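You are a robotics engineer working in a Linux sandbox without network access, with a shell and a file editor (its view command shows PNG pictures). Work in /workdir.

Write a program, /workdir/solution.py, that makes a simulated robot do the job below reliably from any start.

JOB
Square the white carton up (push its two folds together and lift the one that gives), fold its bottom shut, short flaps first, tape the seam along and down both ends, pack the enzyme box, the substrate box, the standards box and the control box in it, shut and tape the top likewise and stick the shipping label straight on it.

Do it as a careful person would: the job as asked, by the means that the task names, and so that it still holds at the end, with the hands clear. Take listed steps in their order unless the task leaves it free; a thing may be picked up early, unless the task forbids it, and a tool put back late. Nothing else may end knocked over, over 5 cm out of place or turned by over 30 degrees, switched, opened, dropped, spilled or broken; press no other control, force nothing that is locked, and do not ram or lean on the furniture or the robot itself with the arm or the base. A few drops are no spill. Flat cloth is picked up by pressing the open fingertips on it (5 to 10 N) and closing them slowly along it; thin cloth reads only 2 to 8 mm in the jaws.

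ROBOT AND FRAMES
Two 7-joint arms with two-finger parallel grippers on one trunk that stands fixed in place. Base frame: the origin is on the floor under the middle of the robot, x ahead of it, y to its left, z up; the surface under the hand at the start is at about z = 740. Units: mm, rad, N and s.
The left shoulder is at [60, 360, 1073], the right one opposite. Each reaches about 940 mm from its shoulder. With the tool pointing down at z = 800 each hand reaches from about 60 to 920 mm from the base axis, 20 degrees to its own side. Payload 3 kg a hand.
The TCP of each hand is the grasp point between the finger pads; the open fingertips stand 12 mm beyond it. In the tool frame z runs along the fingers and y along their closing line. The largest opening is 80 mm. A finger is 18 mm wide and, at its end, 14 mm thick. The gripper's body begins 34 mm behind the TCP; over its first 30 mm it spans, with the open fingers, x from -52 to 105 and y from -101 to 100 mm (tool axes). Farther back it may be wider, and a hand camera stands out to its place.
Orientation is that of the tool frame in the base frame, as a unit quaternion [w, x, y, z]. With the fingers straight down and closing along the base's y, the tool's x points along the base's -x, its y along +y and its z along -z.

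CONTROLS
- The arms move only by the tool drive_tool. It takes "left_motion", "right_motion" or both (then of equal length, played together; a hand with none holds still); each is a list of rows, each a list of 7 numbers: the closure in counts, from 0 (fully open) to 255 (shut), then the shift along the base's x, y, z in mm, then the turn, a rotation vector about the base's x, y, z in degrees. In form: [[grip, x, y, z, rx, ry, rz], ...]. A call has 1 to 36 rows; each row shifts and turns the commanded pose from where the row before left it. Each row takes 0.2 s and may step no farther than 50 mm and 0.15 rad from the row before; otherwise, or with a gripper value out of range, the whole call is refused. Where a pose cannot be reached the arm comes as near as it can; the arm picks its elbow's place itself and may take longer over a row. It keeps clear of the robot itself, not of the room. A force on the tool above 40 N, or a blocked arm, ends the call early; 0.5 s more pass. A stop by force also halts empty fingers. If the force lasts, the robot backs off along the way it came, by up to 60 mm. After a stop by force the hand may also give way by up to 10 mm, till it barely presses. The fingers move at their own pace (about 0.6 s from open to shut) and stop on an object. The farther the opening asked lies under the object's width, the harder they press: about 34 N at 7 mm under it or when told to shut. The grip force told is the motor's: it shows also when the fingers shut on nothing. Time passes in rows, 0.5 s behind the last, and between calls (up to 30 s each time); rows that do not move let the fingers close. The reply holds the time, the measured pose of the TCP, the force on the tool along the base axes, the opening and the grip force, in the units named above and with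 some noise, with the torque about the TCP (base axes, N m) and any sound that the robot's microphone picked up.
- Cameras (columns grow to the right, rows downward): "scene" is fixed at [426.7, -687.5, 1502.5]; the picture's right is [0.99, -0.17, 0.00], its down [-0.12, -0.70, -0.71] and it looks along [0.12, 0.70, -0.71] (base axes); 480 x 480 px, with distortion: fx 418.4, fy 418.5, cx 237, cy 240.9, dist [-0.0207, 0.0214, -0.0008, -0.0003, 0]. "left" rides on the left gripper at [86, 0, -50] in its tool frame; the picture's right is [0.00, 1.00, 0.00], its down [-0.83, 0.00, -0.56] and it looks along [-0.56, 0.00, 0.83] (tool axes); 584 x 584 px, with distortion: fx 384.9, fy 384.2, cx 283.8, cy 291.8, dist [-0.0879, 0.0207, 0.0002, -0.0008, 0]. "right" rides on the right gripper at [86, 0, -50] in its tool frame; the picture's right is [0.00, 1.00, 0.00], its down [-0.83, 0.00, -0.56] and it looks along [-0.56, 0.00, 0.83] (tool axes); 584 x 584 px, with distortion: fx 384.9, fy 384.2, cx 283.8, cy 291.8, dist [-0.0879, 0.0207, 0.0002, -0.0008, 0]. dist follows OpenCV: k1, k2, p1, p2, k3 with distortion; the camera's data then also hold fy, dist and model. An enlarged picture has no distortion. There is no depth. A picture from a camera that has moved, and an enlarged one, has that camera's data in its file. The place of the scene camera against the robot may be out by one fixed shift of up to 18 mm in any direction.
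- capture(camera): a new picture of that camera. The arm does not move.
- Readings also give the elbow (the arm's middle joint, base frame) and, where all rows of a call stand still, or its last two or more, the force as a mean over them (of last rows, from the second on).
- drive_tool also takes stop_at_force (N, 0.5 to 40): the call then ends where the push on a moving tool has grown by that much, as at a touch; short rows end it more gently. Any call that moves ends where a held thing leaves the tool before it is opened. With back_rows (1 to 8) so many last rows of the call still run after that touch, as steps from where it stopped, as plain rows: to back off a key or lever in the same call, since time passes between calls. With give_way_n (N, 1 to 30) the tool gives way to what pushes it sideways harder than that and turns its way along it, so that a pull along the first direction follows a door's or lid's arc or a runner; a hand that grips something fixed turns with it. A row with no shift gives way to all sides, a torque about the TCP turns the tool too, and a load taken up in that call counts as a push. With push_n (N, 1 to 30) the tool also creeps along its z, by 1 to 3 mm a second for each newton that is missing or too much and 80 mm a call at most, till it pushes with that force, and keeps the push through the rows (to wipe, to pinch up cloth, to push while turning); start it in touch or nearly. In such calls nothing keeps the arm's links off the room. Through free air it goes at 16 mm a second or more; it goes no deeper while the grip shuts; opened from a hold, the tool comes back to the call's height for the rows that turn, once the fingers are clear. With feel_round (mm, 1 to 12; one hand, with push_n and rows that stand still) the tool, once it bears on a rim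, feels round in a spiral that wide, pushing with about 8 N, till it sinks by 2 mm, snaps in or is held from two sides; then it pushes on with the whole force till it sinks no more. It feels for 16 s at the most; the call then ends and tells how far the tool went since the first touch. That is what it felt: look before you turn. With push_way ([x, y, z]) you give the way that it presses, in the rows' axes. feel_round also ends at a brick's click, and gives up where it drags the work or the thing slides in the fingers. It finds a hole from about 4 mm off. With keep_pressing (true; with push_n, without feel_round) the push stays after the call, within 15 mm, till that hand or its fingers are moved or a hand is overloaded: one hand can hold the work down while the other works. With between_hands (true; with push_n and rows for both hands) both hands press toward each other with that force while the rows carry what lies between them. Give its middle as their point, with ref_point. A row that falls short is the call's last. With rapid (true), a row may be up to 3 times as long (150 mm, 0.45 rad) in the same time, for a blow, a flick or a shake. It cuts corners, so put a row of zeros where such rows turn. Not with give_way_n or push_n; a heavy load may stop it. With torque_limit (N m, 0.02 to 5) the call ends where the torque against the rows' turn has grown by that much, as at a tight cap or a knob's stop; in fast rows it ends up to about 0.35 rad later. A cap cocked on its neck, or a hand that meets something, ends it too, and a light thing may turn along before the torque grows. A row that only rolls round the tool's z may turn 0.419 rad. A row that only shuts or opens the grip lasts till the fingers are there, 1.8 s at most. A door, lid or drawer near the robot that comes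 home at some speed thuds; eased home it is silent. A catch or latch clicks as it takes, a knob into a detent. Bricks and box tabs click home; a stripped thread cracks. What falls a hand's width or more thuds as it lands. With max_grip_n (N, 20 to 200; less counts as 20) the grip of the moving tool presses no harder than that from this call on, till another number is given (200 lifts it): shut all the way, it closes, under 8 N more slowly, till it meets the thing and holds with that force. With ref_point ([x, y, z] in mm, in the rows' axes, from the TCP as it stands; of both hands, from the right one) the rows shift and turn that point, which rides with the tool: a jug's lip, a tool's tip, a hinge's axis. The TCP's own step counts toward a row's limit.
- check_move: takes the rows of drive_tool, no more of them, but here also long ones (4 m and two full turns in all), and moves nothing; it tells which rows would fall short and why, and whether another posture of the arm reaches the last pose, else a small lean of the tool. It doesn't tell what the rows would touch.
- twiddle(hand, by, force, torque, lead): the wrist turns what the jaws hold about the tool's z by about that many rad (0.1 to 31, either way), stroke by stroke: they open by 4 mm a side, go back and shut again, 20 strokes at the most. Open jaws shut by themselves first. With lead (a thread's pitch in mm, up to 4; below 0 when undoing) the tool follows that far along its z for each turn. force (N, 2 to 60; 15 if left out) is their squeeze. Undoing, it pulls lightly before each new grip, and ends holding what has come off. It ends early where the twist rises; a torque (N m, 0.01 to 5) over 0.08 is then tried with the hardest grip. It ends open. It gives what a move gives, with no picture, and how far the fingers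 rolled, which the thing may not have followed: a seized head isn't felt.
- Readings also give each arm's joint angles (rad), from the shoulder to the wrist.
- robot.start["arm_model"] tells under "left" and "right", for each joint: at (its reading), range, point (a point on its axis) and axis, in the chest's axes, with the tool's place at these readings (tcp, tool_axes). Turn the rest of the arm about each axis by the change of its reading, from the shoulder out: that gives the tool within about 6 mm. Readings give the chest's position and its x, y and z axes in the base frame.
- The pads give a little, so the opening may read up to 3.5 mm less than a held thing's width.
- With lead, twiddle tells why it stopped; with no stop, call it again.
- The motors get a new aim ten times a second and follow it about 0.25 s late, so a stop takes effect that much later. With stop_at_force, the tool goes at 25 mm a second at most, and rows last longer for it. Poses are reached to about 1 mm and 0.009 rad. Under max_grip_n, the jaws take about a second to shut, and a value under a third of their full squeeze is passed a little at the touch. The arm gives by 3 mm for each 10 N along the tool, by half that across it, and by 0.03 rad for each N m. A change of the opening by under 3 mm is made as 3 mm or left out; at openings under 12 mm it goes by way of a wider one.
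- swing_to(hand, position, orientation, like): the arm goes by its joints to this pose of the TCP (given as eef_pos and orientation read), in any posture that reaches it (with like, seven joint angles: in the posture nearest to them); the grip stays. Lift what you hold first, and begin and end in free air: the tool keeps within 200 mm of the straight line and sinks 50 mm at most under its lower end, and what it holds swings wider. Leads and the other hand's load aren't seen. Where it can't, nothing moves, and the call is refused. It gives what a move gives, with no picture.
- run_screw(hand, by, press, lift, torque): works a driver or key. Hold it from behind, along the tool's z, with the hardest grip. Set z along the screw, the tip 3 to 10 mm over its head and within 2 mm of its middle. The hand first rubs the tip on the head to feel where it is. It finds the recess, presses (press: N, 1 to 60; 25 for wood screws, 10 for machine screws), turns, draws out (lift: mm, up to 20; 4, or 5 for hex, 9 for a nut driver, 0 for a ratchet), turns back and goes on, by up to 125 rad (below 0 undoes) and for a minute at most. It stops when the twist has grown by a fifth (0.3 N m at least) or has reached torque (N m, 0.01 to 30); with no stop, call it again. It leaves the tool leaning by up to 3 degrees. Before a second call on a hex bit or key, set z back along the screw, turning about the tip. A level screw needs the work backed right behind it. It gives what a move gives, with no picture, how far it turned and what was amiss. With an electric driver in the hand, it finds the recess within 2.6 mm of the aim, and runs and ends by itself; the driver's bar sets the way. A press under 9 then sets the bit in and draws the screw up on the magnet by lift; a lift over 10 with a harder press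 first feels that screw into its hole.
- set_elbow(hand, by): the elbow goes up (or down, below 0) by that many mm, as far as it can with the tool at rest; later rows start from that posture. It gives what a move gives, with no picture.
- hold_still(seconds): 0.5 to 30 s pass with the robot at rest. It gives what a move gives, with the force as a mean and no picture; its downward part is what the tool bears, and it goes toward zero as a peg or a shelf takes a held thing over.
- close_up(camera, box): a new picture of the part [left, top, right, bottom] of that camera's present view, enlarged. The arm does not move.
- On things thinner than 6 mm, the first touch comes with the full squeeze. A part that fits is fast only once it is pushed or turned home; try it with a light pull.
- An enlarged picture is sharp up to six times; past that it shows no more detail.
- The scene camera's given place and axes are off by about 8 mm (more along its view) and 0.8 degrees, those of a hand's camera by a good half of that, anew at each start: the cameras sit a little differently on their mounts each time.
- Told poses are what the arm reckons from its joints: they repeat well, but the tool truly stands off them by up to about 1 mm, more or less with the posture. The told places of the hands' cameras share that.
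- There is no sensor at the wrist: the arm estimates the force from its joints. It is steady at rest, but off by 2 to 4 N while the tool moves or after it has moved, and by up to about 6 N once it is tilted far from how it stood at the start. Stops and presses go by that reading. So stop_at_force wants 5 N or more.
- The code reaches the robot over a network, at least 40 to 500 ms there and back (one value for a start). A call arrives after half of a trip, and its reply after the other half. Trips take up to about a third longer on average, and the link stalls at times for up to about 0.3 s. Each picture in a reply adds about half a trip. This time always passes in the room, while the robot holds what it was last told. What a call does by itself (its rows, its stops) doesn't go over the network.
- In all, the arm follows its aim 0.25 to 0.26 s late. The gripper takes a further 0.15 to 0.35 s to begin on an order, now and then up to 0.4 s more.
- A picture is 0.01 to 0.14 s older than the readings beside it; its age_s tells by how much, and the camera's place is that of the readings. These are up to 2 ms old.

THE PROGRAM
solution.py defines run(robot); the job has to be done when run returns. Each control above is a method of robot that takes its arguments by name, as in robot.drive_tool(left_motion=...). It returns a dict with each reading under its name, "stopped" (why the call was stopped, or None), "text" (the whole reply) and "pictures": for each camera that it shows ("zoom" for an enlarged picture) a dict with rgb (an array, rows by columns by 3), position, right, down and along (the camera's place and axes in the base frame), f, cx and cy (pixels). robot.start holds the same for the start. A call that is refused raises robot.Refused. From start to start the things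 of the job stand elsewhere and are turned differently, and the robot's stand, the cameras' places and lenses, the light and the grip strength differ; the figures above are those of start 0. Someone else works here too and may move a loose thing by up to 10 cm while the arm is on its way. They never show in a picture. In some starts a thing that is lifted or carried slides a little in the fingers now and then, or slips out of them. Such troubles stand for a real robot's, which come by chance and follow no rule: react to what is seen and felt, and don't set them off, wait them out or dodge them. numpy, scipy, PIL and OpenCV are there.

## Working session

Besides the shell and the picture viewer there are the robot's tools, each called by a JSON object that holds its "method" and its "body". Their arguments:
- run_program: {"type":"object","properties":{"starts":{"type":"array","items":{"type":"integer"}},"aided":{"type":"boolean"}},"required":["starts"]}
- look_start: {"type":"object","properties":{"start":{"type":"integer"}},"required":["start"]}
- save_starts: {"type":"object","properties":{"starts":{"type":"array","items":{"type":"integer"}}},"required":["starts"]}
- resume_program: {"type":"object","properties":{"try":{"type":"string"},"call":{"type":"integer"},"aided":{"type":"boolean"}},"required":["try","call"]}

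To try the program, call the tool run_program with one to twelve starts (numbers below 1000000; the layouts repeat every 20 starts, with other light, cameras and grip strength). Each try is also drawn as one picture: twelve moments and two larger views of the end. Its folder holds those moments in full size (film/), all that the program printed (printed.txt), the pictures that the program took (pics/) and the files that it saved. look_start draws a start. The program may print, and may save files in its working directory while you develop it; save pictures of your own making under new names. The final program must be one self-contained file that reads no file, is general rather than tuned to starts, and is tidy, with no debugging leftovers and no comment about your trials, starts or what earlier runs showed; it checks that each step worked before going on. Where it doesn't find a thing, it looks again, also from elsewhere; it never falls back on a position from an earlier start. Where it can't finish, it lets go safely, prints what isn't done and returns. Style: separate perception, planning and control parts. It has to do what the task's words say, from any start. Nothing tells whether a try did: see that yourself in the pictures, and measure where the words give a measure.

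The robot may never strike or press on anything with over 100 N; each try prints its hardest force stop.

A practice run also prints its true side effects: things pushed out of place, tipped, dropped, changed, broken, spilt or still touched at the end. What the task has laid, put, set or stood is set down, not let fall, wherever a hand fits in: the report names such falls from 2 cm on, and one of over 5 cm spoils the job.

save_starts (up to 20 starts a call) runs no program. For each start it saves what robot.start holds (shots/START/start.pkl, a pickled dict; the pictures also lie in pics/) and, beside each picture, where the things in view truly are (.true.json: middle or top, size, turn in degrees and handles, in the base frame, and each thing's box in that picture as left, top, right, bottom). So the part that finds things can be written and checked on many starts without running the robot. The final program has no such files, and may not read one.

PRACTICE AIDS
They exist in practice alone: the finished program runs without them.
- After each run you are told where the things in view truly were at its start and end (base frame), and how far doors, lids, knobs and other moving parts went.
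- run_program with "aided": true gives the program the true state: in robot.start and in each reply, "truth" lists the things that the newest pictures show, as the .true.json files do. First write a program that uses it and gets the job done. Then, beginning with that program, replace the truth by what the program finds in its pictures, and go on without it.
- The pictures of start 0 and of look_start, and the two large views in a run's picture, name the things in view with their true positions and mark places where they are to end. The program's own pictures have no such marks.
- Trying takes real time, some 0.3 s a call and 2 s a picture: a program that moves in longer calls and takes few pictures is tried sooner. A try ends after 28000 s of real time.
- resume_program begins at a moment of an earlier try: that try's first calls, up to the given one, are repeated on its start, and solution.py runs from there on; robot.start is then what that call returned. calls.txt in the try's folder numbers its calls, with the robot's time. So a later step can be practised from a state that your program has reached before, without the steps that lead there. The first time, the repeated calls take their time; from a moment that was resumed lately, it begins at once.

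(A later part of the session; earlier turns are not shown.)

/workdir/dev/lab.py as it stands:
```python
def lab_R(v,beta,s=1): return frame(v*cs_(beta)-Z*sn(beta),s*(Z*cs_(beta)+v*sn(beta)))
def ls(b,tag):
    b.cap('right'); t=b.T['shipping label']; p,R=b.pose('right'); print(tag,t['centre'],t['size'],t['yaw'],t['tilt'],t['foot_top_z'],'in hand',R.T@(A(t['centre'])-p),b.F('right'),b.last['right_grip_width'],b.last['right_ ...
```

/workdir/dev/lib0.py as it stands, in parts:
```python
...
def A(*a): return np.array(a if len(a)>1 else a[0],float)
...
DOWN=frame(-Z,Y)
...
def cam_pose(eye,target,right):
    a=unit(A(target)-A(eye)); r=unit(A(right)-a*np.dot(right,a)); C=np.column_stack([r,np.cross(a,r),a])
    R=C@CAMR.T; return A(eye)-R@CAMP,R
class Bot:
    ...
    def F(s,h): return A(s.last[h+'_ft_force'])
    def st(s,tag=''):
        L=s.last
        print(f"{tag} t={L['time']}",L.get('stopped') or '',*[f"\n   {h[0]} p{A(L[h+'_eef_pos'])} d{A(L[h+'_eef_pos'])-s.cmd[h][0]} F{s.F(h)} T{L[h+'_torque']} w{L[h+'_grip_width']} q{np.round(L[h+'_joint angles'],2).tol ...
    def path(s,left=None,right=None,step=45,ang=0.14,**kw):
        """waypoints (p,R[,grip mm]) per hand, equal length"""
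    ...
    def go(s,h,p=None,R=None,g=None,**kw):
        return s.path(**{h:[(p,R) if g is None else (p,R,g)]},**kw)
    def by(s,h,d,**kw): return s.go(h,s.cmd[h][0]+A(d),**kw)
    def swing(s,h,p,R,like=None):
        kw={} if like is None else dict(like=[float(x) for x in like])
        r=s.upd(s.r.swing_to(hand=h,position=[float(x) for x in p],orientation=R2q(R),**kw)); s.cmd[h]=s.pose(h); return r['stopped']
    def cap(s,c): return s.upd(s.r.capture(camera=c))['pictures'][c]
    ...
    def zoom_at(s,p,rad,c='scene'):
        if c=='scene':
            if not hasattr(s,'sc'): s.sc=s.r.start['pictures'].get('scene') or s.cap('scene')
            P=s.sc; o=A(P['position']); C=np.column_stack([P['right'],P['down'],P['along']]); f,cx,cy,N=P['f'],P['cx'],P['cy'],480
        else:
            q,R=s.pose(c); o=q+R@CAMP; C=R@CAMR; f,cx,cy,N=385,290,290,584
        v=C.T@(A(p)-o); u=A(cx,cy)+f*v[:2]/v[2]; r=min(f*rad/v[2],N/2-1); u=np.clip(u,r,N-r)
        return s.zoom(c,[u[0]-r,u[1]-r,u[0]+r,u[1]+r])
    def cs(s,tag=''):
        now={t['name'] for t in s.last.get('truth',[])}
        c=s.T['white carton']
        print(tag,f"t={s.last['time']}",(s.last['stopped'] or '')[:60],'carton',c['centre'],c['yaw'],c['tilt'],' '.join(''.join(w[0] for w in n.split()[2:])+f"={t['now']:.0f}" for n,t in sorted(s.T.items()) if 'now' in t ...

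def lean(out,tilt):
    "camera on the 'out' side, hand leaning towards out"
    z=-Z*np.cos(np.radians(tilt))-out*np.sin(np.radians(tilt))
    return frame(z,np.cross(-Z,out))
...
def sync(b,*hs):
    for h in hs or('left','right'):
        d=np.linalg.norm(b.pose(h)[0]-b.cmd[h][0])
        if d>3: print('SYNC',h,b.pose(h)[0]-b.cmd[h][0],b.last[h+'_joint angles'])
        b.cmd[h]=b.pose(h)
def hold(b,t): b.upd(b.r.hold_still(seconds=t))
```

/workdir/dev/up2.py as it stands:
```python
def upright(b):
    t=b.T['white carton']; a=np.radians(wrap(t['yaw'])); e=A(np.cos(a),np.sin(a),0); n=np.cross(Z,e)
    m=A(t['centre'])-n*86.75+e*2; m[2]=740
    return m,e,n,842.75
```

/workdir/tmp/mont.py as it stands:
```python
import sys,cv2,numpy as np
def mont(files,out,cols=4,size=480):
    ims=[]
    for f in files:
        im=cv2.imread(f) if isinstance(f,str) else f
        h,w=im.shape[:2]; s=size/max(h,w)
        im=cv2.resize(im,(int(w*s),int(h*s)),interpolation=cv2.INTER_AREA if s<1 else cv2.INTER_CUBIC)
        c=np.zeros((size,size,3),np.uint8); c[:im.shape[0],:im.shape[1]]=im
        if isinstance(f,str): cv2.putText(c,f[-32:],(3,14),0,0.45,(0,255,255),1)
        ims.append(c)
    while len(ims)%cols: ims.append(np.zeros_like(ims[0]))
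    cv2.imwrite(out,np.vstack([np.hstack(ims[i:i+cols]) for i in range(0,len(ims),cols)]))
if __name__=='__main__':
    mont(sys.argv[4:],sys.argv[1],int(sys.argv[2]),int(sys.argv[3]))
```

```bash
cd /workdir && cat tmp/cam.py; cat dev/e7.py; ls runs | tail -5; ls runs/031_start1 runs/031_start1/pics; python3 -c "
import json
T=json.load(open('runs/031_start1/truth.json'))
for k,v in T.items(): print(v)
"
```

```text
import cv2,json,numpy as np
class Cam:
    def __init__(s,f):
        s.im=cv2.imread(f); c=s.c=json.load(open(f[:-3]+'json')); s.C=np.array([c['right'],c['down'],c['along']]); s.o=np.array(c['position'])
        s.K=np.array([[c['f'],0,c['cx']],[0,c.get('fy',c['f']),c['cy']],[0,0,1]]); s.d=np.array(c.get('dist',[0]*5),float)
    def pr(s,P):
        P=np.asarray(P,float); v=(P.reshape(-1,3)-s.o)@s.C.T
        x,y=v[:,0]/v[:,2],v[:,1]/v[:,2]; k1,k2,p1,p2,k3=s.d; r=x*x+y*y; g=1+k1*r+k2*r*r
        u=np.stack([s.K[0,0]*(x*g+2*p1*x*y+p2*(r+2*x*x))+s.K[0,2],s.K[1,1]*(y*g+p1*(r+2*y*y)+2*p2*x*y)+s.K[1,2]],1)
        return u.reshape(P.shape[:-1]+(2,))
    def ray(s,u):
        n=cv2.undistortPoints(np.array(u,float).reshape(-1,1,2),s.K,s.d).reshape(-1,2); d=np.c_[n,np.ones(len(n))]@s.C; return d[0]/np.linalg.norm(d[0])
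    def at(s,u,z): d=s.ray(u); return s.o+d*(z-s.o[2])/d[2]
    def ortho(s,o,a,b,W,H,res):
        i,j=np.meshgrid(np.arange(int(W*res))/res,np.arange(int(H*res))/res)
        P=np.array(o,float)+i[...,None]*np.array(a,float)+j[...,None]*np.array(b,float); u=s.pr(P).astype(np.float32)
        return cv2.remap(s.im,u[...,0],u[...,1],cv2.INTER_CUBIC)
def tri(obs):
    M=0;r=0
    for c,u in obs: d=c.ray(u); Q=np.eye(3)-np.outer(d,d); M=M+Q; r=r+Q@c.o
    return np.linalg.solve(M,r)
sn=lambda a:np.sin(np.radians(a)); cs_=lambda a:np.cos(np.radians(a))
def crease(b,s,wmin):
    m,e,n,h=upright(b); out=e*s; H=m+out*123.5+n*23; H[2]=h-3.5; R=lean(-n,0)
    P=lambda w,dep,gap=0:(H-out*(w/2-gap)+Z*(12-dep),R,w)
    b.path(right=[P(72,-130,8),P(72,-25,8)]); b.path(right=[P(72,38,8)],step=8); b.cs('in')
    for w in (64,56,48,40,33,27,22,17):
        if w<wmin: break
        b.path(right=[P(w,38)]*2); b.cs(f"w{w} {b.last['right_grip_width']} {b.last['right_gripper_force']}")
    b.cap('right')
    b.path(right=[P(w,38,3) for w in (30,40,50,60,70)]+[P(72,-30,8)],step=10); b.by('right',Z*100); b.cs('rel')
def run(robot):
    b=Bot(robot); b.cap('scene'); crease(b,1,17); crease(b,-1,27); b.by('right',(0,-200,50)); long_flaps(b,1); b.cap('scene')
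042_start12
043_start12
044_start12
045_start12
046_start12
runs/031_start1:
calls.txt
film
film.png
pics
printed.txt
solution.py
truth.json

runs/031_start1/pics:
000_left.json
000_left.png
000_right.json
000_right.png
000_scene.json
000_scene.png
002_left.json
002_left.png
003_right.json
003_right.png
005_left.json
005_left.png
007_right.json
007_right.png
009_left.json
009_left.png
010_right.json
010_right.png
013_left.json
013_left.png
014_right.json
014_right.png
{'name': 'white carton', 'centre': [468.0, 221.0, 742.0], 'size': [240.0, 101.0, 4.0], 'yaw': -98.0, 'tilt': 0, 'foot_top_z': [740.0, 743.0]}
{'name': 'enzyme box', 'centre': [671.0, 436.0, 758.0], 'size': [70.0, 45.0, 36.0], 'yaw': 124.0, 'tilt': 0, 'foot_top_z': [740.0, 776.0]}
{'name': 'white carton inside', 'top': [424.0, 227.0, 828.0], 'size': [228.0, 158.0], 'yaw': -98.0}
{'name': 'substrate box', 'centre': [463.0, 581.0, 759.0], 'size': [80.0, 50.0, 38.0], 'yaw': 0.0, 'tilt': 0, 'foot_top_z': [740.0, 778.0]}
{'name': 'standards box', 'centre': [654.0, 558.0, 757.0], 'size': [75.0, 42.0, 34.0], 'yaw': 118.0, 'tilt': 0, 'foot_top_z': [740.0, 774.0]}
{'name': 'control box', 'centre': [480.0, 407.0, 756.0], 'size': [60.0, 40.0, 32.0], 'yaw': 175.0, 'tilt': 0, 'foot_top_z': [740.0, 772.0]}
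{'name': 'shipping label', 'centre': [565.0, -347.0, 815.0], 'size': [76.0, 114.0, 0.0], 'yaw': -78.0, 'tilt': 0, 'foot_top_z': [814.0, 816.0]}
{'name': 'leaflet', 'centre': [820.0, 100.0, 873.0], 'size': [420.0, 193.0, 265.0], 'yaw': -102.0, 'tilt': 0, 'foot_top_z': [740.0, 1005.0]}
{'name': 'white carton back top flap', 'centre': [538.0, 39.0, 752.0], 'handles': [[572.0, 35.0, 752.0]], 'moves': 'turns', 'axis': [0.14, 0.99, 0.0], 'pivot': [495.0, 45.0, 752.0], 'now': 0.0, 'shut_open': [90.0, 0.0]}
{'name': 'white carton back wall', 'centre': [445.0, 52.0, 752.0], 'moves': 'turns', 'axis': [-0.99, 0.14, 0.0], 'pivot': [428.0, -67.0, 750.0], 'now': 178.0, 'shut_open': [90.0, 0.0]}
{'name': 'blue tape gun', 'centre': [486.0, -157.0, 769.0], 'size': [307.0, 125.0, 58.0], 'yaw': -5.0, 'tilt': 0, 'foot_top_z': [740.0, 798.0], 'handles': [[391.0, -167.0, 769.0]]}
{'name': 'white carton front top flap', 'centre': [561.0, 208.0, 742.0], 'handles': [[595.0, 203.0, 742.0]], 'moves': 'turns', 'axis': [-0.14, -0.99, 0.0], 'pivot': [518.0, 214.0, 742.0], 'now': 0.0, 'shut_open': [90.0, 0.0]}
{'name': 'white carton left top flap', 'centre': [562.0, 243.0, 749.0], 'handles': [[596.0, 238.0, 749.0]], 'moves': 'turns', 'axis': [0.14, 0.99, -0.03], 'pivot': [519.0, 249.0, 749.0], 'now': 0.0, 'shut_open': [90.0, 0.0]}
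{'name': 'white carton left bottom flap', 'centre': [383.0, 268.0, 749.0], 'handles': [[345.0, 245.0, 750.0]], 'moves': 'turns', 'axis': [-0.14, -0.99, 0.03], 'pivot': [426.0, 262.0, 749.0], 'now': 0.0, 'shut_open': [90.0, 0.0]}
{'name': 'white carton left wall', 'centre': [473.0, 255.0, 749.0], 'moves': 'turns', 'axis': [-0.99, 0.14, 0.0], 'pivot': [461.0, 171.0, 750.0], 'now': 2.0, 'shut_open': [90.0, 0.0]}
{'name': 'white carton back bottom flap', 'centre': [352.0, 65.0, 752.0], 'handles': [[312.0, 31.0, 752.0]], 'moves': 'turns', 'axis': [-0.14, -0.99, 0.0], 'pivot': [394.0, 59.0, 752.0], 'now': 0.0, 'shut_open': [90.0, 0.0]}
{'name': 'label feeder', 'centre': [590.0, -341.0, 777.0], 'size': [120.0, 118.0, 75.0], 'yaw': -78.0, 'tilt': 0, 'foot_top_z': [740.0, 815.0]}
{'name': 'white carton front bottom flap', 'centre': [375.0, 233.0, 742.0], 'handles': [[346.0, 277.0, 742.0]], 'moves': 'turns', 'axis': [0.14, 0.99, 0.0], 'pivot': [418.0, 227.0, 742.0], 'now': 0.0, 'shut_open': [90.0, 0.0]}
```

View /workdir/tmp/lay0.jpg

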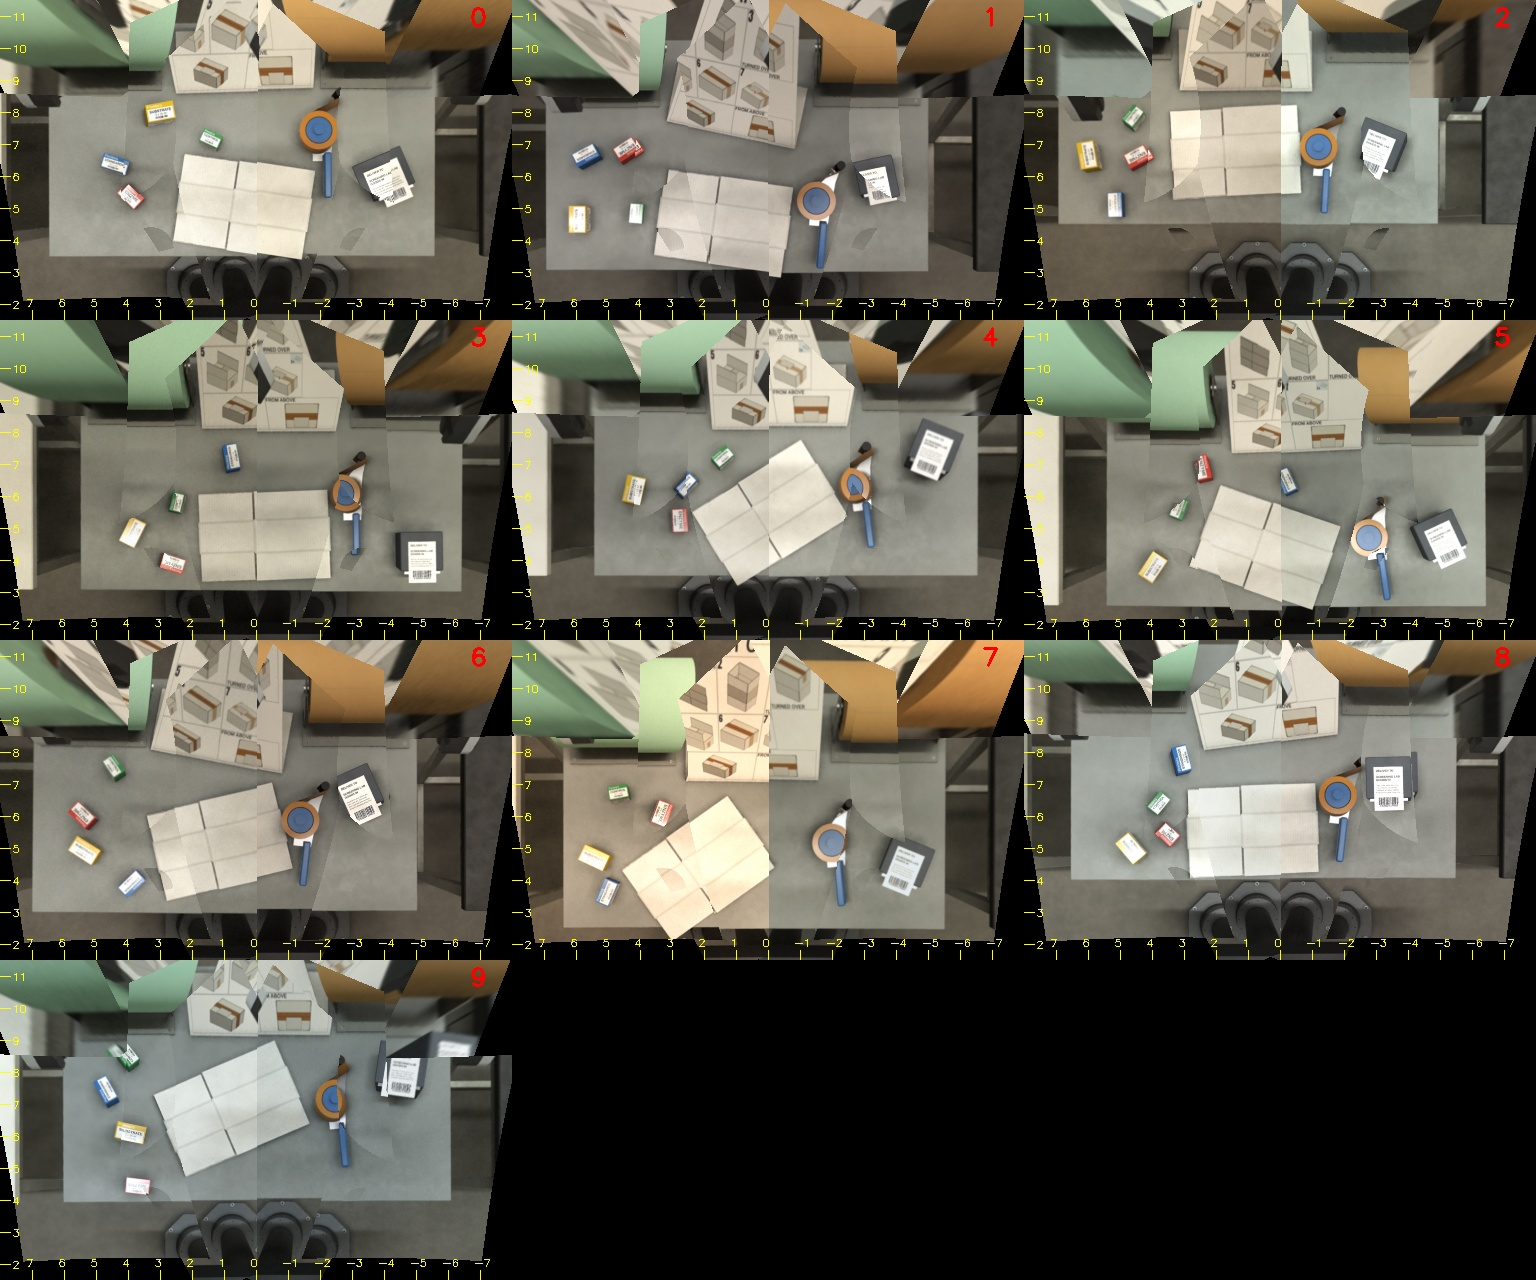

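View /workdir/tmp/lay1.jpg

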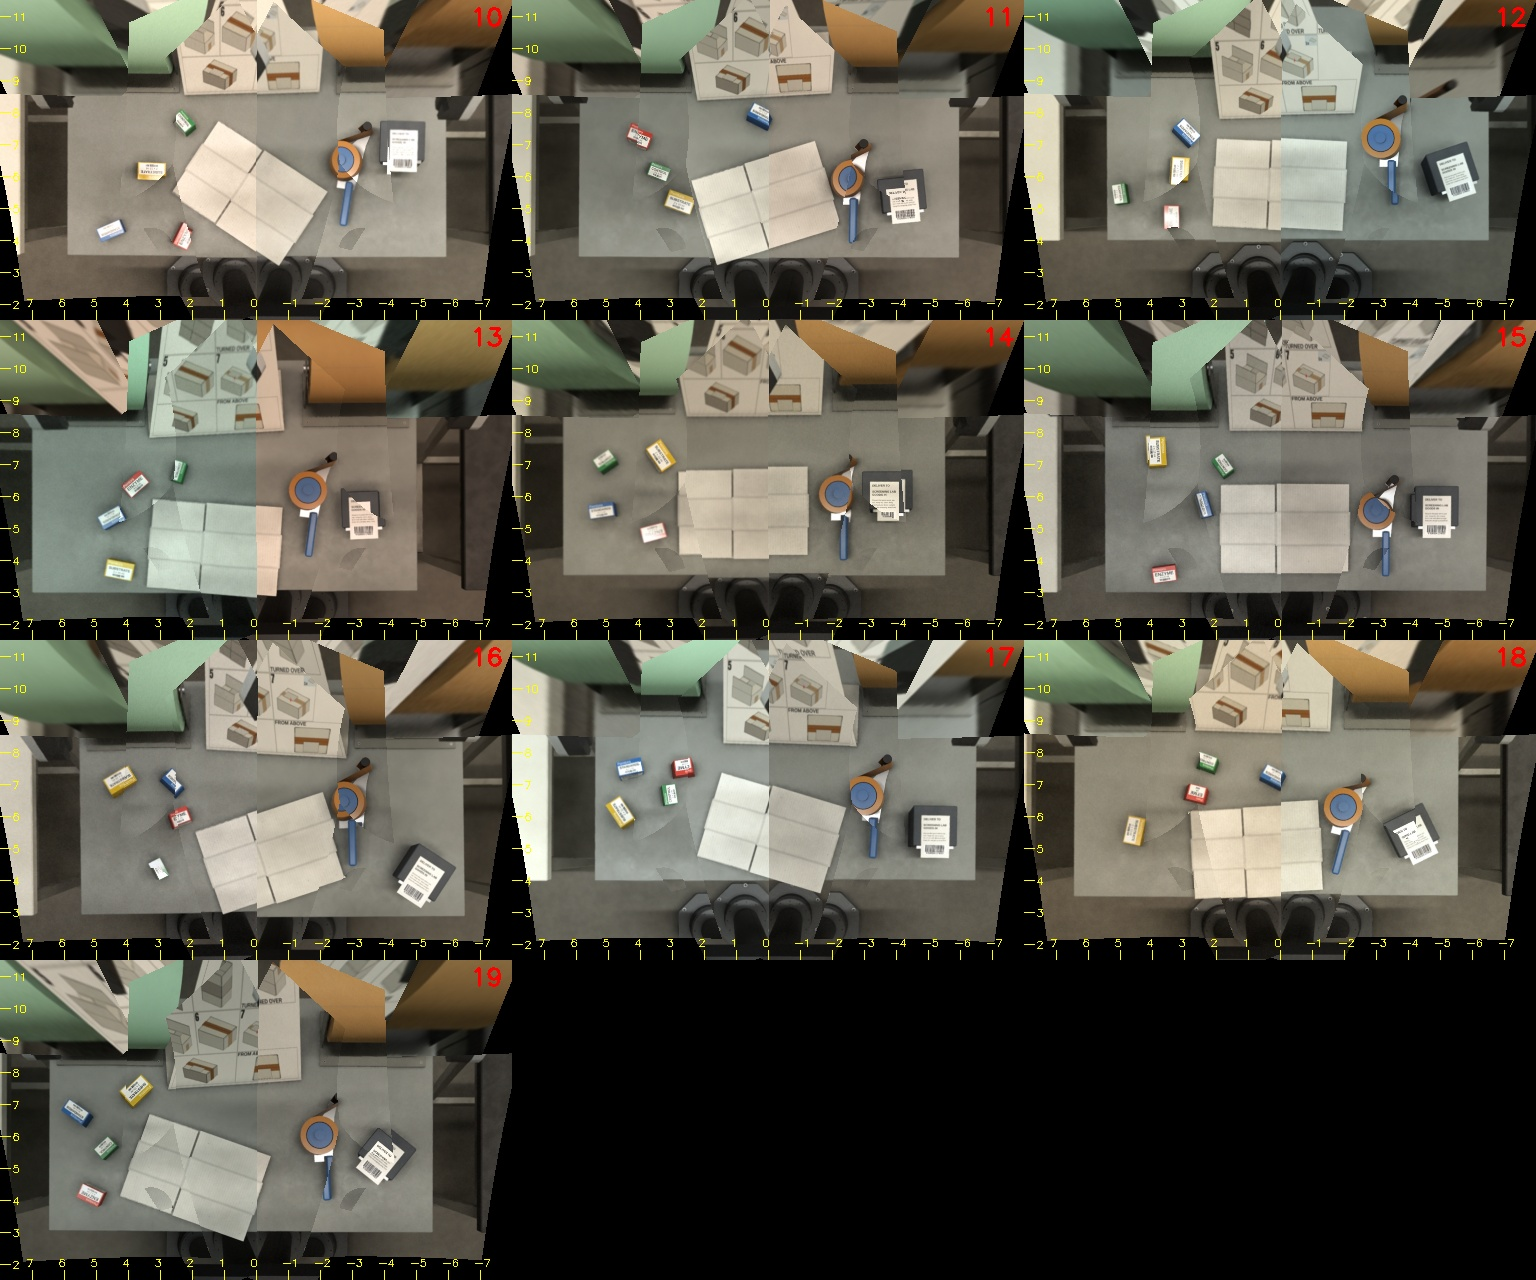

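```bash
cd /workdir && ls runs/001*/pics runs/002*/pics tmp | head -80
```

```text
runs/002_start1/pics:
000_left.json
000_left.png
000_right.json
000_right.png
000_scene.json
000_scene.png

tmp:
cam.py
g.py
lay0.jpg
lay1.jpg
layouts.py
m1.jpg
m2.jpg
mont.py
packsearch.pyls: cannot access 'runs/001*/pics': No such file or directory
```

```bash
cd /workdir && ls runs; ls runs/003*/pics runs/004*/pics | head -60
```

```text
002_start1
003_start9
004_start1
005_start12
006_start12
007_start12
008_start12
009_start12
010_start12
011_start12
012_start12
013_start12
014_start12
015_start12
016_start12
017_start12
018_start12
019_start12
020_start12
021_start12
022_start12
023_start12
024_start12
025_start12
026_start12
027_start12
028_start12
029_start12
030_start0
031_start1
031_start10
031_start11
031_start12
031_start2
031_start3
031_start4
031_start5
031_start6
031_start7
031_start8
031_start9
032_start13
032_start14
032_start15
032_start16
032_start17
032_start18
032_start19
033_start12
034_start12
035_start12
036_start12
037_start12
038_start12
039_start12
040_start12
041_start12
042_start12
043_start12
044_start12
045_start12
046_start12
runs/003_start9/pics:
000_left.json
000_left.png
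000_right.json
000_right.png
000_scene.json
000_scene.png
001_zoom.json
001_zoom.png
002_zoom.json
002_zoom.png

runs/004_start1/pics:
000_left.json
000_left.png
000_right.json
000_right.png
000_scene.json
000_scene.png
002_right.json
002_right.png
003_zoom.json
003_zoom.png
005_right.json
005_right.png
006_zoom.json
006_zoom.png
008_zoom.json
008_zoom.png
011_right.json
011_right.png
012_zoom.json
012_zoom.png
015_zoom.json
015_zoom.png
017_zoom.json
017_zoom.png
018_scene.json
018_scene.png
```

```bash
cd /workdir && python3 tmp/mont.py tmp/m1.jpg 2 600 runs/004_start1/pics/003_zoom.png runs/003_start9/pics/001_zoom.png
```

```text
(no output)
```

View /workdir/tmp/m1.jpg

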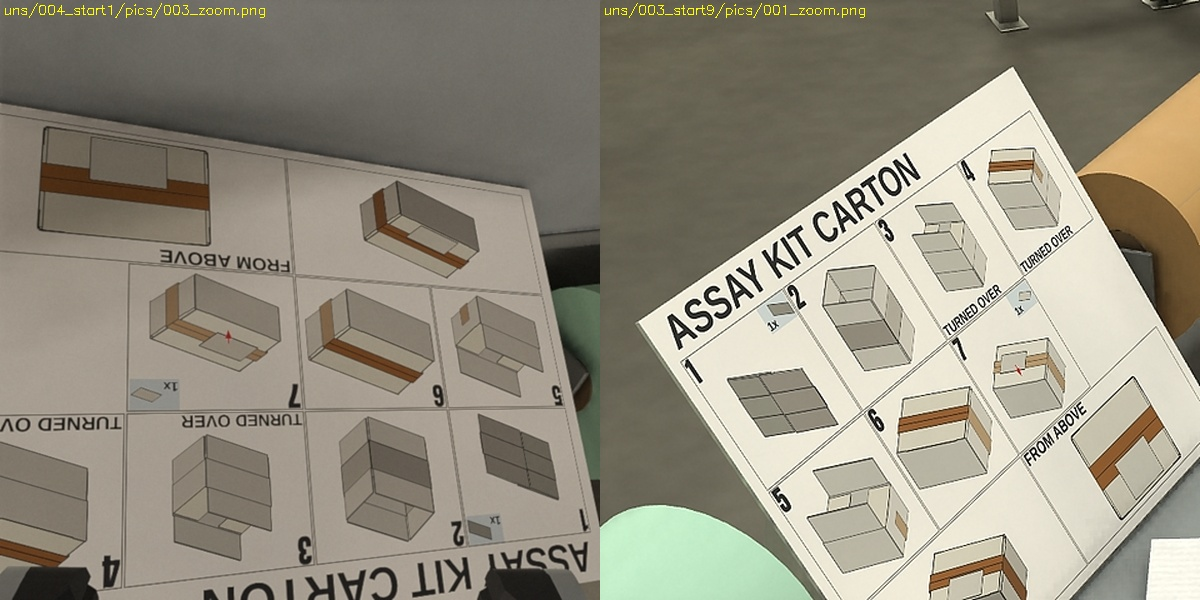

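```bash
cd /workdir && F=left R=046 ./v 4 400; R=046 ./p
```

```text
None
 t=904.9  
   l p[527.3 272.1 898.4] d[0. 0. 0.] F[ 0.1 -1.7 -2.7] T[-0.66, 0.38, -0.26] w59.5 q[-0.36, 0.65, 0.08, 2.13, 1.27, 1.82, 0.42] 
   r p[504.5  94.5 974.1] d[0. 0. 0.] F[-0.7  1.3  0.3] T[0.01, -0.13, 0.09] w0.2 q[-1.18, -1.16, 2.06, 1.73, 2.44, -0.42, 0.49]
over [557.0, 96.0, 944.0] [76.0, 114.0, 0.0] -89.0 34 [914.0, 973.0] in hand [  0.5 -10.8  59.6] [-0.7  1.3  0.3] 0.2 33.9 [607.0, -508.0, 777.0]
80 [559.0, 96.0, 894.0] [76.0, 114.0, 0.0] -90.0 35 [864.0, 923.0] in hand [  0.6 -10.8  59.6] [-0.6  1.6  1.3] 0.2 33.6 [607.0, -508.0, 777.0]
65 [559.0, 96.0, 888.0] [76.0, 114.0, 0.0] -90.0 37 [857.0, 920.0] in hand [  0.2 -11.2  60.1] [ 3.2  2.3 29. ] 0.2 34.4 [607.0, -508.0, 777.0]
50 [556.0, 97.0, 892.0] [76.0, 114.0, 0.0] -89.0 4 [880.0, 904.0] in hand [ 0.9 18.8 55.4] [ 2.8  2.  27.1] 0.2 33.8 [607.0, -508.0, 777.0]
35 [535.0, 96.0, 892.0] [76.0, 114.0, 0.0] -90.0 56 [860.0, 923.0] in hand [ 1.1 29.2 26.4] [ 5.8  1.3 20.5] 0.2 33.7 [607.0, -508.0, 777.0]
22 [534.0, 95.0, 872.0] [76.0, 114.0, 0.0] -90.0 48 [844.0, 900.0] in hand [ 0.5 30.6 29.5] [ 1.1 -1.7 20.2] 0.5 34.2 [607.0, -508.0, 777.0]
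open [542.0, 95.0, 857.0] [76.0, 114.0, 0.0] -90.0 2 [844.0, 870.0] in hand [ 0.5 26.  47.1] [-0.6  0.4 -0.4] 16.2 0.0 [607.0, -508.0, 777.0]
back [532.0, 96.0, 861.0] [76.0, 114.0, 0.0] -90.0 4 [852.0, 870.0] in hand [ 1.1 31.  38.7] [ 4.3 -1.6 13.1] 16.0 0.1 [607.0, -508.0, 777.0]
back [524.0, 96.0, 861.0] [76.0, 114.0, 0.0] -90.0 5 [853.0, 869.0] in hand [ 1.  30.7 38.5] [ 4.1  0.8 14. ] 15.5 0.1 [607.0, -508.0, 777.0]
back [517.0, 95.0, 861.0] [76.0, 114.0, 0.0] -90.0 5 [853.0, 869.0] in hand [ 0.1 31.  38.6] [ 5.3 -2.3 14.2] 15.5 0.0 [607.0, -508.0, 777.0]
away [515.0, 97.0, 845.0] [76.0, 114.0, 0.0] -89.0 0 [844.0, 845.0] in hand [  2.1  18.  118.6] [-1.7  0.8  0.3] 16.2 0.0 [607.0, -508.0, 777.0]
```

View /workdir/tmp/m1.jpg

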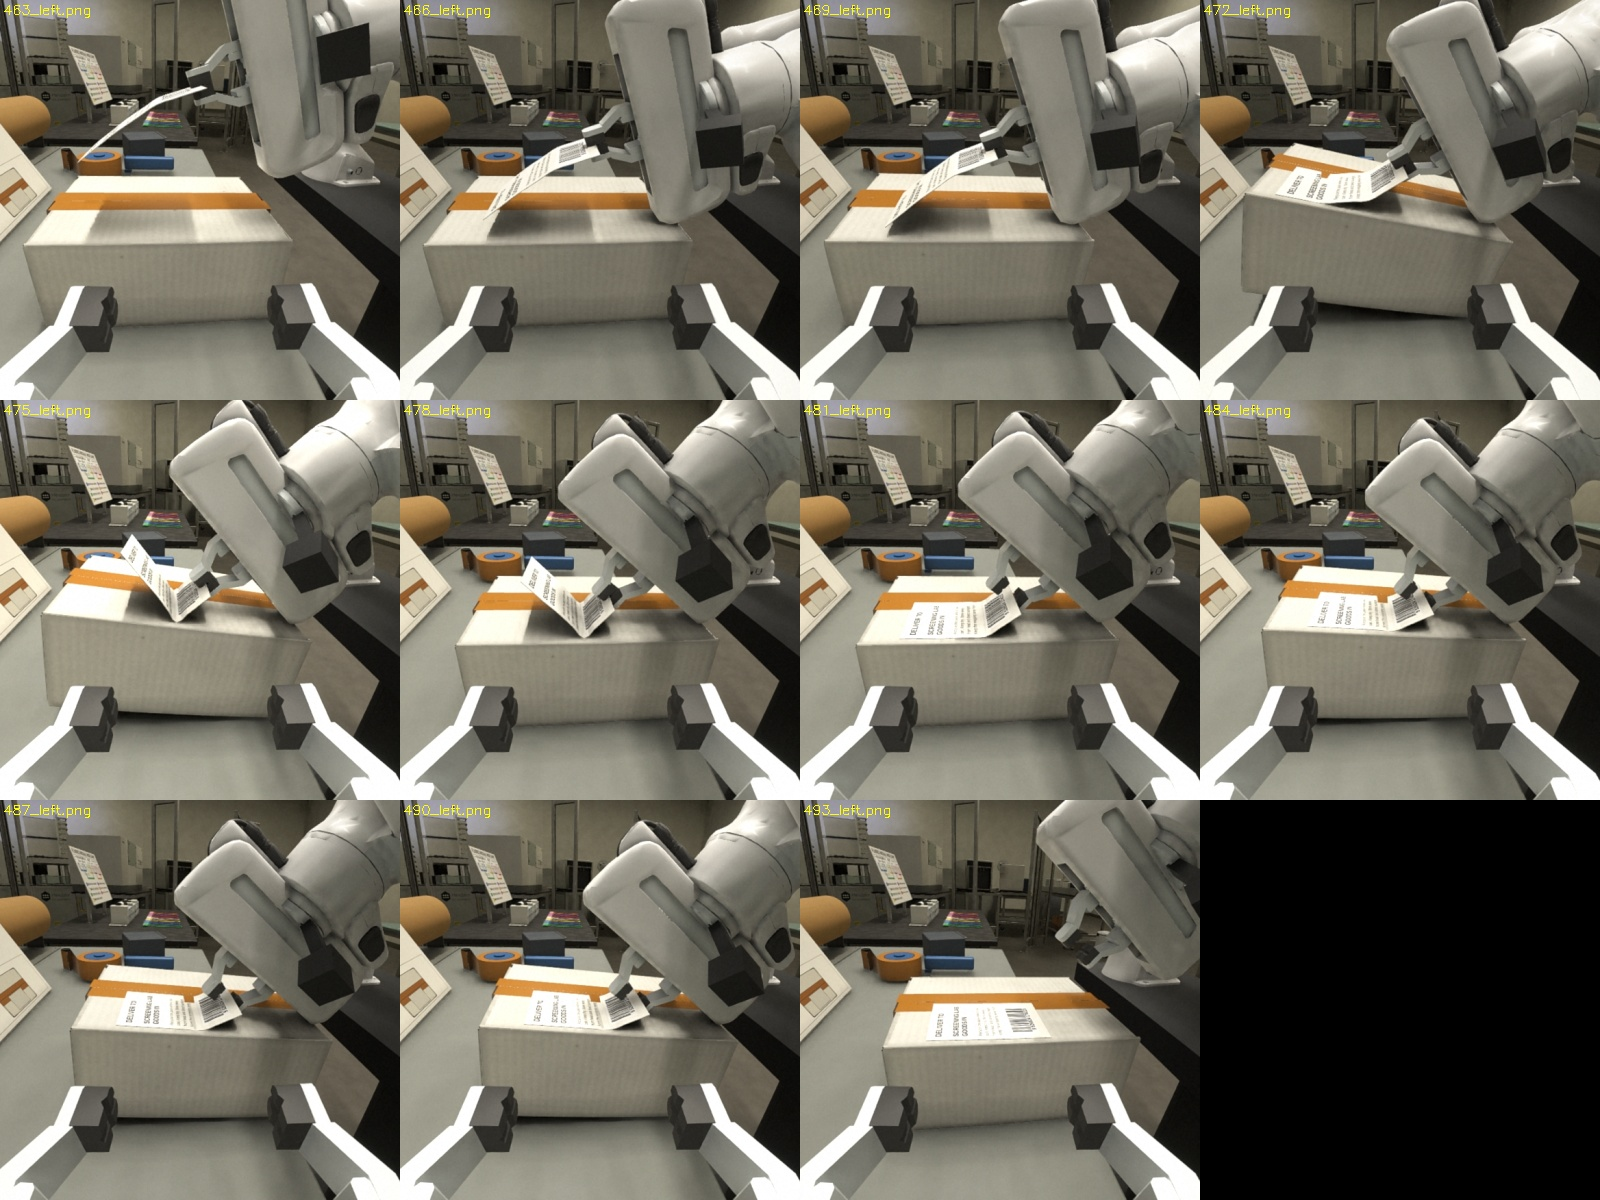

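```bash
cd /workdir && cat > dev/e19.py <<'EOF'
def run(robot):
    b=Bot(robot); hold(b,.5); sync(b); b.cap('right'); b.cap('scene'); m,e,n,h=upright(b); m[2]=h+1.75; c=m+n*43; print(c)
    b.by('left',(0,300,150)); print(b.swing('left',(500,400,1100),DOWN,like=(0,0,0,2,0,1,0))); b.go('left',*cam_pose(c+n*240+Z*130,c-e*30+Z*20,-e))
    P=lambda x,z,be:(c+e*x+Z*z,lab_R(e,be))
    b.path(right=[(b.cmd['right'][0]+Z*80,None),P(-20,130,30)],step=20,ang=.06); hold(b,2); sync(b); ls(b,'over')
    for x,z,be in((-22,82,30),(-30,72,34),(-38,60,42),(-43,48,50)):
        b.path(right=[P(x,z,be)],step=3,ang=.04); ls(b,z); b.cap('left')
    R=lean(e,25); Q=lambda x,z:(c+e*x+Z*(z+5)-R@A(4,0,7),R,30)
    b.by('left',Z*100+n*60); b.path(left=[(Q(90,120)[0]+n*120,R,30),Q(90,120),Q(60,40)]); sync(b,'left'); b.st()
    b.path(left=[Q(44,8),Q(44,-3)],step=4); ls(b,'pin'); print(b.F('left')); b.cap('left'); b.zoom_at(c,150)
    b.go('right',g=16); ls(b,'open')
    for i in range(3): b.by('right',-e*8+Z*2,step=2); ls(b,'back')
    b.zoom_at(c,150)
    b.by('right',-e*60+Z*60); ls(b,'away'); b.cap('left'); b.by('right',-n*200+Z*60)
    for x in (28,10,-10,-28,-47):
        b.by('left',Z*12); b.path(left=[Q(x,9),Q(x,-3),Q(x,-3)],step=4); print(b.F('left'))
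    b.by('left',Z*120); b.cap('left'); print(b.T['shipping label']); b.cs(); hold(b,.5)
EOF
./mk lib0.py steps.py up2.py lab.py e19.py
```

```text
(no output)
```

{"method": "resume_program", "body": {"try": "044_start12", "call": 386, "aided": true}}

```text
start 12: the program ran to its end; ended at 958 s after 55 calls; force stops 0; side effects: ship label is still touched; picture: runs/047_start12/film.png
truly, at the start (base frame, mm): white carton middle [581.0, 90.0, 742.0], turned -93.0 degrees; enzyme box middle [472.0, 345.0, 758.0], turned 0.0 degrees; white carton inside top [537.0, 92.0, 828.0], turned -93.0 degrees; substrate box middle [620.0, 319.0, 759.0], turned 176.0 degrees; standards box middle [734.0, 297.0, 757.0], turned 45.0 degrees; control box middle [542.0, 499.0, 756.0], turned -172.0 degrees; white carton back top flap middle [666.0, -85.0, 752.0], turned to 0.0 degrees (shut 90.0, open 0.0); white carton back wall middle [572.0, -80.0, 752.0], turned to 178.0 degrees (shut 90.0, open 0.0); leaflet middle [885.0, -17.0, 873.0], turned -89.0 degrees; blue tape gun middle [664.0, -334.0, 769.0], turned 0.0 degrees; white carton left bottom flap middle [494.0, 130.0, 749.0], turned to 0.0 degrees (shut 90.0, open 0.0); white carton left wall middle [583.0, 125.0, 749.0], turned to 2.0 degrees (shut 90.0, open 0.0); white carton back bottom flap middle [478.0, -75.0, 752.0], turned to 0.0 degrees (shut 90.0, open 0.0); white carton front bottom flap middle [488.0, 95.0, 742.0], turned to 0.0 degrees (shut 90.0, open 0.0); white carton front top flap middle [675.0, 85.0, 742.0], turned to 0.0 degrees (shut 90.0, open 0.0); white carton left top flap middle [673.0, 120.0, 749.0], turned to 0.0 degrees (shut 90.0, open 0.0)
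truly, at the end (base frame, mm): white carton middle [522.0, 114.0, 793.0], turned 9.0 degrees; shipping label middle [517.0, -98.0, 891.0], turned -90.0 degrees; white carton back top flap middle [545.0, -14.0, 843.0], turned to 89.8 degrees (shut 90.0, open 0.0); white carton left top flap middle [459.0, 18.0, 839.0], turned to 89.8 degrees (shut 90.0, open 0.0); white carton back wall middle [551.0, -57.0, 792.0], turned to 91.3 degrees (shut 90.0, open 0.0); white carton front top flap middle [528.0, 71.0, 843.0], turned to 90.1 degrees (shut 90.0, open 0.0); white carton left wall middle [416.0, 10.0, 793.0], turned to 88.7 degrees (shut 90.0, open 0.0); white carton right top flap middle [615.0, 39.0, 839.0], turned to 90.4 degrees (shut 90.0, open 0.0); white carton right wall middle [657.0, 47.0, 793.0], turned to 88.7 degrees (shut 90.0, open 0.0); white carton front bottom flap middle [528.0, 72.0, 742.0], turned to 89.9 degrees (shut 90.0, open 0.0); blue tape gun middle [669.0, -339.0, 769.0], turned 0.0 degrees; leaflet middle [885.0, -17.0, 873.0], turned -89.0 degrees
truly, parts that move: white carton back top flap turns from 90 (shut) to 0 (open) degrees: 0 at the start, 0 to 90.1 on the way, 89.8 at the end; white carton back wall turns from 90 (shut) to 0 (open) degrees: 178 at the start, 91.3 to 178 on the way, 91.3 at the end; white carton left bottom flap turns from 90 (shut) to 0 (open) degrees: 0 at the start, 0 to 0 on the way, 0 at the end; white carton left wall turns from 90 (shut) to 0 (open) degrees: 2 at the start, 2 to 88.7 on the way, 88.7 at the end; white carton back bottom flap turns from 90 (shut) to 0 (open) degrees: 0 at the start, 0 to 0 on the way, 0 at the end; white carton front bottom flap turns from 90 (shut) to 0 (open)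 degrees: 0 at the start, 0 to 90 on the way, 89.9 at the end; white carton front top flap turns from 90 (shut) to 0 (open) degrees: 0 at the start, 0 to 90.3 on the way, 90.1 at the end; white carton left top flap turns from 90 (shut) to 0 (open) degrees: 0 at the start, 0 to 90 on the way, 89.8 at the end
[540.8  95.3 844.5]
None
over [567.0, 96.0, 936.0] [76.0, 114.0, 0.0] -89.0 43 [900.0, 972.0] in hand [  0.4 -10.   59.5] [-0.2  0.7 -0.7] 0.2 34.1 [607.0, -508.0, 777.0]
82 [566.0, 96.0, 888.0] [76.0, 114.0, 0.0] -90.0 43 [851.0, 924.0] in hand [ 0.6 -9.6 59.6] [-0.8  0.7  0.4] 0.2 34.3 [607.0, -508.0, 777.0]
72 [559.0, 96.0, 879.0] [76.0, 114.0, 0.0] -90.0 39 [844.0, 914.0] in hand [ 0.2 -3.6 61.3] [ 0.2 -0.1  0.2] 0.2 33.8 [607.0, -508.0, 777.0]
60 [555.0, 96.0, 873.0] [76.0, 114.0, 0.0] -89.0 29 [845.0, 901.0] in hand [ 0.9 12.3 59. ] [-1.   0.7  0.7] 0.2 33.8 [607.0, -508.0, 777.0]
48 [550.0, 96.0, 867.0] [76.0, 114.0, 0.0] -89.0 21 [844.0, 889.0] in hand [ 0.3 23.7 52.9] [-0.7  0.1 -1. ] 0.2 34.5 [607.0, -508.0, 777.0]
SYNC left [ -7.8 160.6  86.6] [1.393, 0.663, -1.506, 2.159, 1.234, 1.381, 2.049]
 t=922.4  
   l p[592.3 256.9 984.1] d[0. 0. 0.] F[-0.7 -0.6 -1.4] T[-0.16, 0.16, 0.04] w30.5 q[1.39, 0.66, -1.51, 2.16, 1.23, 1.38, 2.05] 
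   r p[497.7  94.6 892.2] d[-0.1  0.1 -0.3] F[-0.9  0.9 -0.5] T[-0.01, -0.13, 0.01] w0.2 q[-1.71, -0.84, 2.62, 1.52, 2.7, -0.57, -0.12]
pin [549.0, 96.0, 867.0] [76.0, 114.0, 0.0] -89.0 21 [845.0, 889.0] in hand [ 0.7 23.1 52.4] [-0.7  0.8 -0.4] 0.2 34.1 [607.0, -508.0, 777.0]
[ 0.2 -1.2  1.2]
open [546.0, 96.0, 864.0] [76.0, 114.0, 0.0] -89.0 20 [845.0, 884.0] in hand [ 0.8 18.9 52.7] [-0.7  1.1 -0.2] 16.2 0.3 [607.0, -508.0, 777.0]
back [546.0, 96.0, 864.0] [76.0, 114.0, 0.0] -89.0 20 [845.0, 884.0] in hand [ 0.8 18.9 52.6] [-0.9  0.9  0. ] 16.2 0.0 [607.0, -508.0, 777.0]
back [546.0, 96.0, 864.0] [76.0, 114.0, 0.0] -89.0 20 [845.0, 884.0] in hand [ 0.8 18.9 52.7] [-0.8  0.8 -0.2] 16.2 0.2 [607.0, -508.0, 777.0]
back [546.0, 96.0, 864.0] [76.0, 114.0, 0.0] -89.0 20 [845.0, 884.0] in hand [ 0.8 18.9 52.6] [-0.9  1.  -0.1] 16.2 0.0 [607.0, -508.0, 777.0]
away [546.0, 96.0, 864.0] [76.0, 114.0, 0.0] -89.0 20 [845.0, 884.0] in hand [ 0.8 18.9 52.7] [-0.9  0.8 -0.1] 16.2 0.1 [607.0, -508.0, 777.0]
[ 1.4 -1.3  0.6]
[ 2.2 -0.7 -0.2]
[ 2.  -1.5 -0.4]
[ 0.1 -1.4  0. ]
[-0.1 -0.2 -0.8]
{'name': 'shipping label', 'centre': [518.0, -98.0, 891.0], 'size': [76.0, 114.0, 0.0], 'yaw': -90.0, 'tilt': 79, 'foot_top_z': [833.0, 948.0]}
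 t=956.0  carton [522.0, 114.0, 793.0] 9.0 90 btf=90 fbf=90 ftf=90 ltf=90 lw=89 rtf=90 rw=89 FL [ 1.4 -2.4 -2.7] FR [-1.2  0.3 -0.3]
```

```bash
cd /workdir
python3 -c "
import pickle
s=pickle.load(open('shots/0/start.pkl','rb'))
print(s.keys()); print(s['arm_model']['right']); print(s['arm_model']['left']['tcp'],s['arm_model']['left']['tool_axes']); print({k:v for k,v in s['pictures']['left'].items() if k!='rgb'})
"; cat tmp/packsearch.py
```

```text
dict_keys(['stopped', 'text', 'time', 'left_eef_pos', 'left_orientation', 'left_ft_force', 'left_torque', 'left_grip_width', 'left_gripper_force', 'left_joint angles', 'left_elbow', 'right_eef_pos', 'right_orientation', 'right_ft_force', 'right_torque', 'right_grip_width', 'right_gripper_force', 'right_joint angles', 'right_elbow', 'chest position', 'chest axes', 'pictures', 'arm_model'])
{'at': [0.64211, -0.19949, 0.10123, 2.33054, 0.02374, 1.00932, 0.7299], 'range': [[-2.86234, 2.86234], [-1.72788, 1.72788], [-2.86234, 2.86234], [0.10472, 3.03687], [-2.86234, 2.86234], [-0.57596, 3.12414], [-3.64774, 2.07694]], 'point': [[60.0, -360.0, 0.0], [60.0, -360.0, 0.0], [9.9, -397.5, 309.7], [69.3, -342.6, 326.0], [343.2, -95.4, 191.5], [343.2, -95.4, 191.5], [408.9, -36.8, 84.5]], 'axis': [[0.0, 0.0, 1.0], [-0.5989, 0.8008, 0.0], [-0.1586, -0.1187, 0.9802], [-0.6753, 0.7373, -0.02], [0.6315, 0.5639, -0.5321], [-0.666, 0.7459, 0.0], [0.0002, 0.0002, -1.0]], 'slides': [False, False, False, False, False, False, False], 'tcp': [408.9, -36.7, -15.5], 'tool_axes': [[-1.0, 0.0009, -0.0002], [0.0009, 1.0, 0.0002], [0.0002, 0.0002, -1.0]]}
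[510.8, 400.4, -43.1] [[-1.0, -0.0007, 0.0002], [-0.0007, 1.0, -0.0003], [-0.0002, -0.0003, -1.0]]
{'position': array([ 425.7,  399.9, 1081.4]), 'right': array([ 1.0e-04,  1.0e+00, -1.1e-03]), 'down': array([8.268e-01, 6.000e-04, 5.624e-01]), 'along': array([ 0.5624, -0.001 , -0.8268]), 'f': 384.9, 'cx': 283.8, 'cy': 291.8, 'fy': 384.2, 'dist': array([-0.0879,  0.0207,  0.0002, -0.0008,  0.    ]), 'model': 'radial', 'age_s': 0.012}
import sys; sys.path.insert(0,'dev')
from lib0 import *
import itertools
def boxpts(lo,hi,n=6):
    g=[np.linspace(a,b,n) for a,b in zip(lo,hi)]; P=np.array(list(itertools.product(*g))); k=((P==lo)|(P==hi)).sum(1)>=2; return P[k]
ang=np.linspace(0,6.28,16)
BODY=np.vstack([boxpts((-18,-101,-100),(18,101,-34),14),boxpts((-52,-16,-80),(-28,16,-44)),boxpts((75,-13,-82),(111,13,-48))]+[np.c_[44*np.cos(ang),44*np.sin(ang),ang*0+z] for z in(-107,-130,-160,-200)])
def fingers(w): return np.array([(x,s*(w/2+k*np.interp(z,(-34,12),(26,14))),z) for x in(-9,0,9) for s in(-1,1) for k in(0,1) for z in(12,6,0,-6,-15,-34)])
def clear(P,sl,ss):
    out=[]
    for ax,half,sp in((0,120,ss),(1,85,sl)):
        a=np.abs(P[:,ax]); h=P[:,2]-103
        d1=np.hypot(half-a,np.maximum(h,0))*np.where((h<0)&(a>half),-1,1)
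        u=(a-half)*np.sin(np.radians(sp))+h*np.cos(np.radians(sp)); v=-(a-half)*np.cos(np.radians(sp))+h*np.sin(np.radians(sp))
        d2=np.hypot(v,u-np.clip(u,0,86))*np.where((u>0)&(u<86)&(v<0),-1,1); out+=[d1.min(),d2.min()]
    return np.array(out)
def dbox(P,lo,hi):
    d=np.maximum(A(lo)-P,P-A(hi)); return (np.linalg.norm(np.maximum(d,0),axis=1)+np.minimum(d.max(1),0)).min()
def hand(size,e0,n0,t,s,g,dep,side=1):
    L,W,H=size; Rb=rot(Y,-s*side); edge=A(e0*side,n0,3.5 if e0<36 else 7); R=Rb@lean(Y,-t); p=edge+Rb@A(side*W/2,-g,H-dep); return p,R
for dep in (0,4):
  for name,size,e0,s in(('sub',(80,50,38),16,20),('sub',(80,50,38),22,25),('sub',(80,50,38),28,27),('enz',(70,45,36),22,25),('enz',(70,45,36),28,27),('std',(75,42,34),-12,0),('std',(75,42,34),2,12),('ctl',(60,40,32),2,12)):
    best=None
    for t in range(0,45,2):
        for nt in range(-6,30,2):
            p,R=hand(size,e0,nt,t,s,0,dep); P=p+BODY@R.T; c=clear(P,37,0)
            sc=c[2:].min()
            if best is None or sc>best[0]: best=(round(sc,1),t,nt,c,p,P[:,2].min().round(1))
    print(dep,name,e0,s,*best)
```

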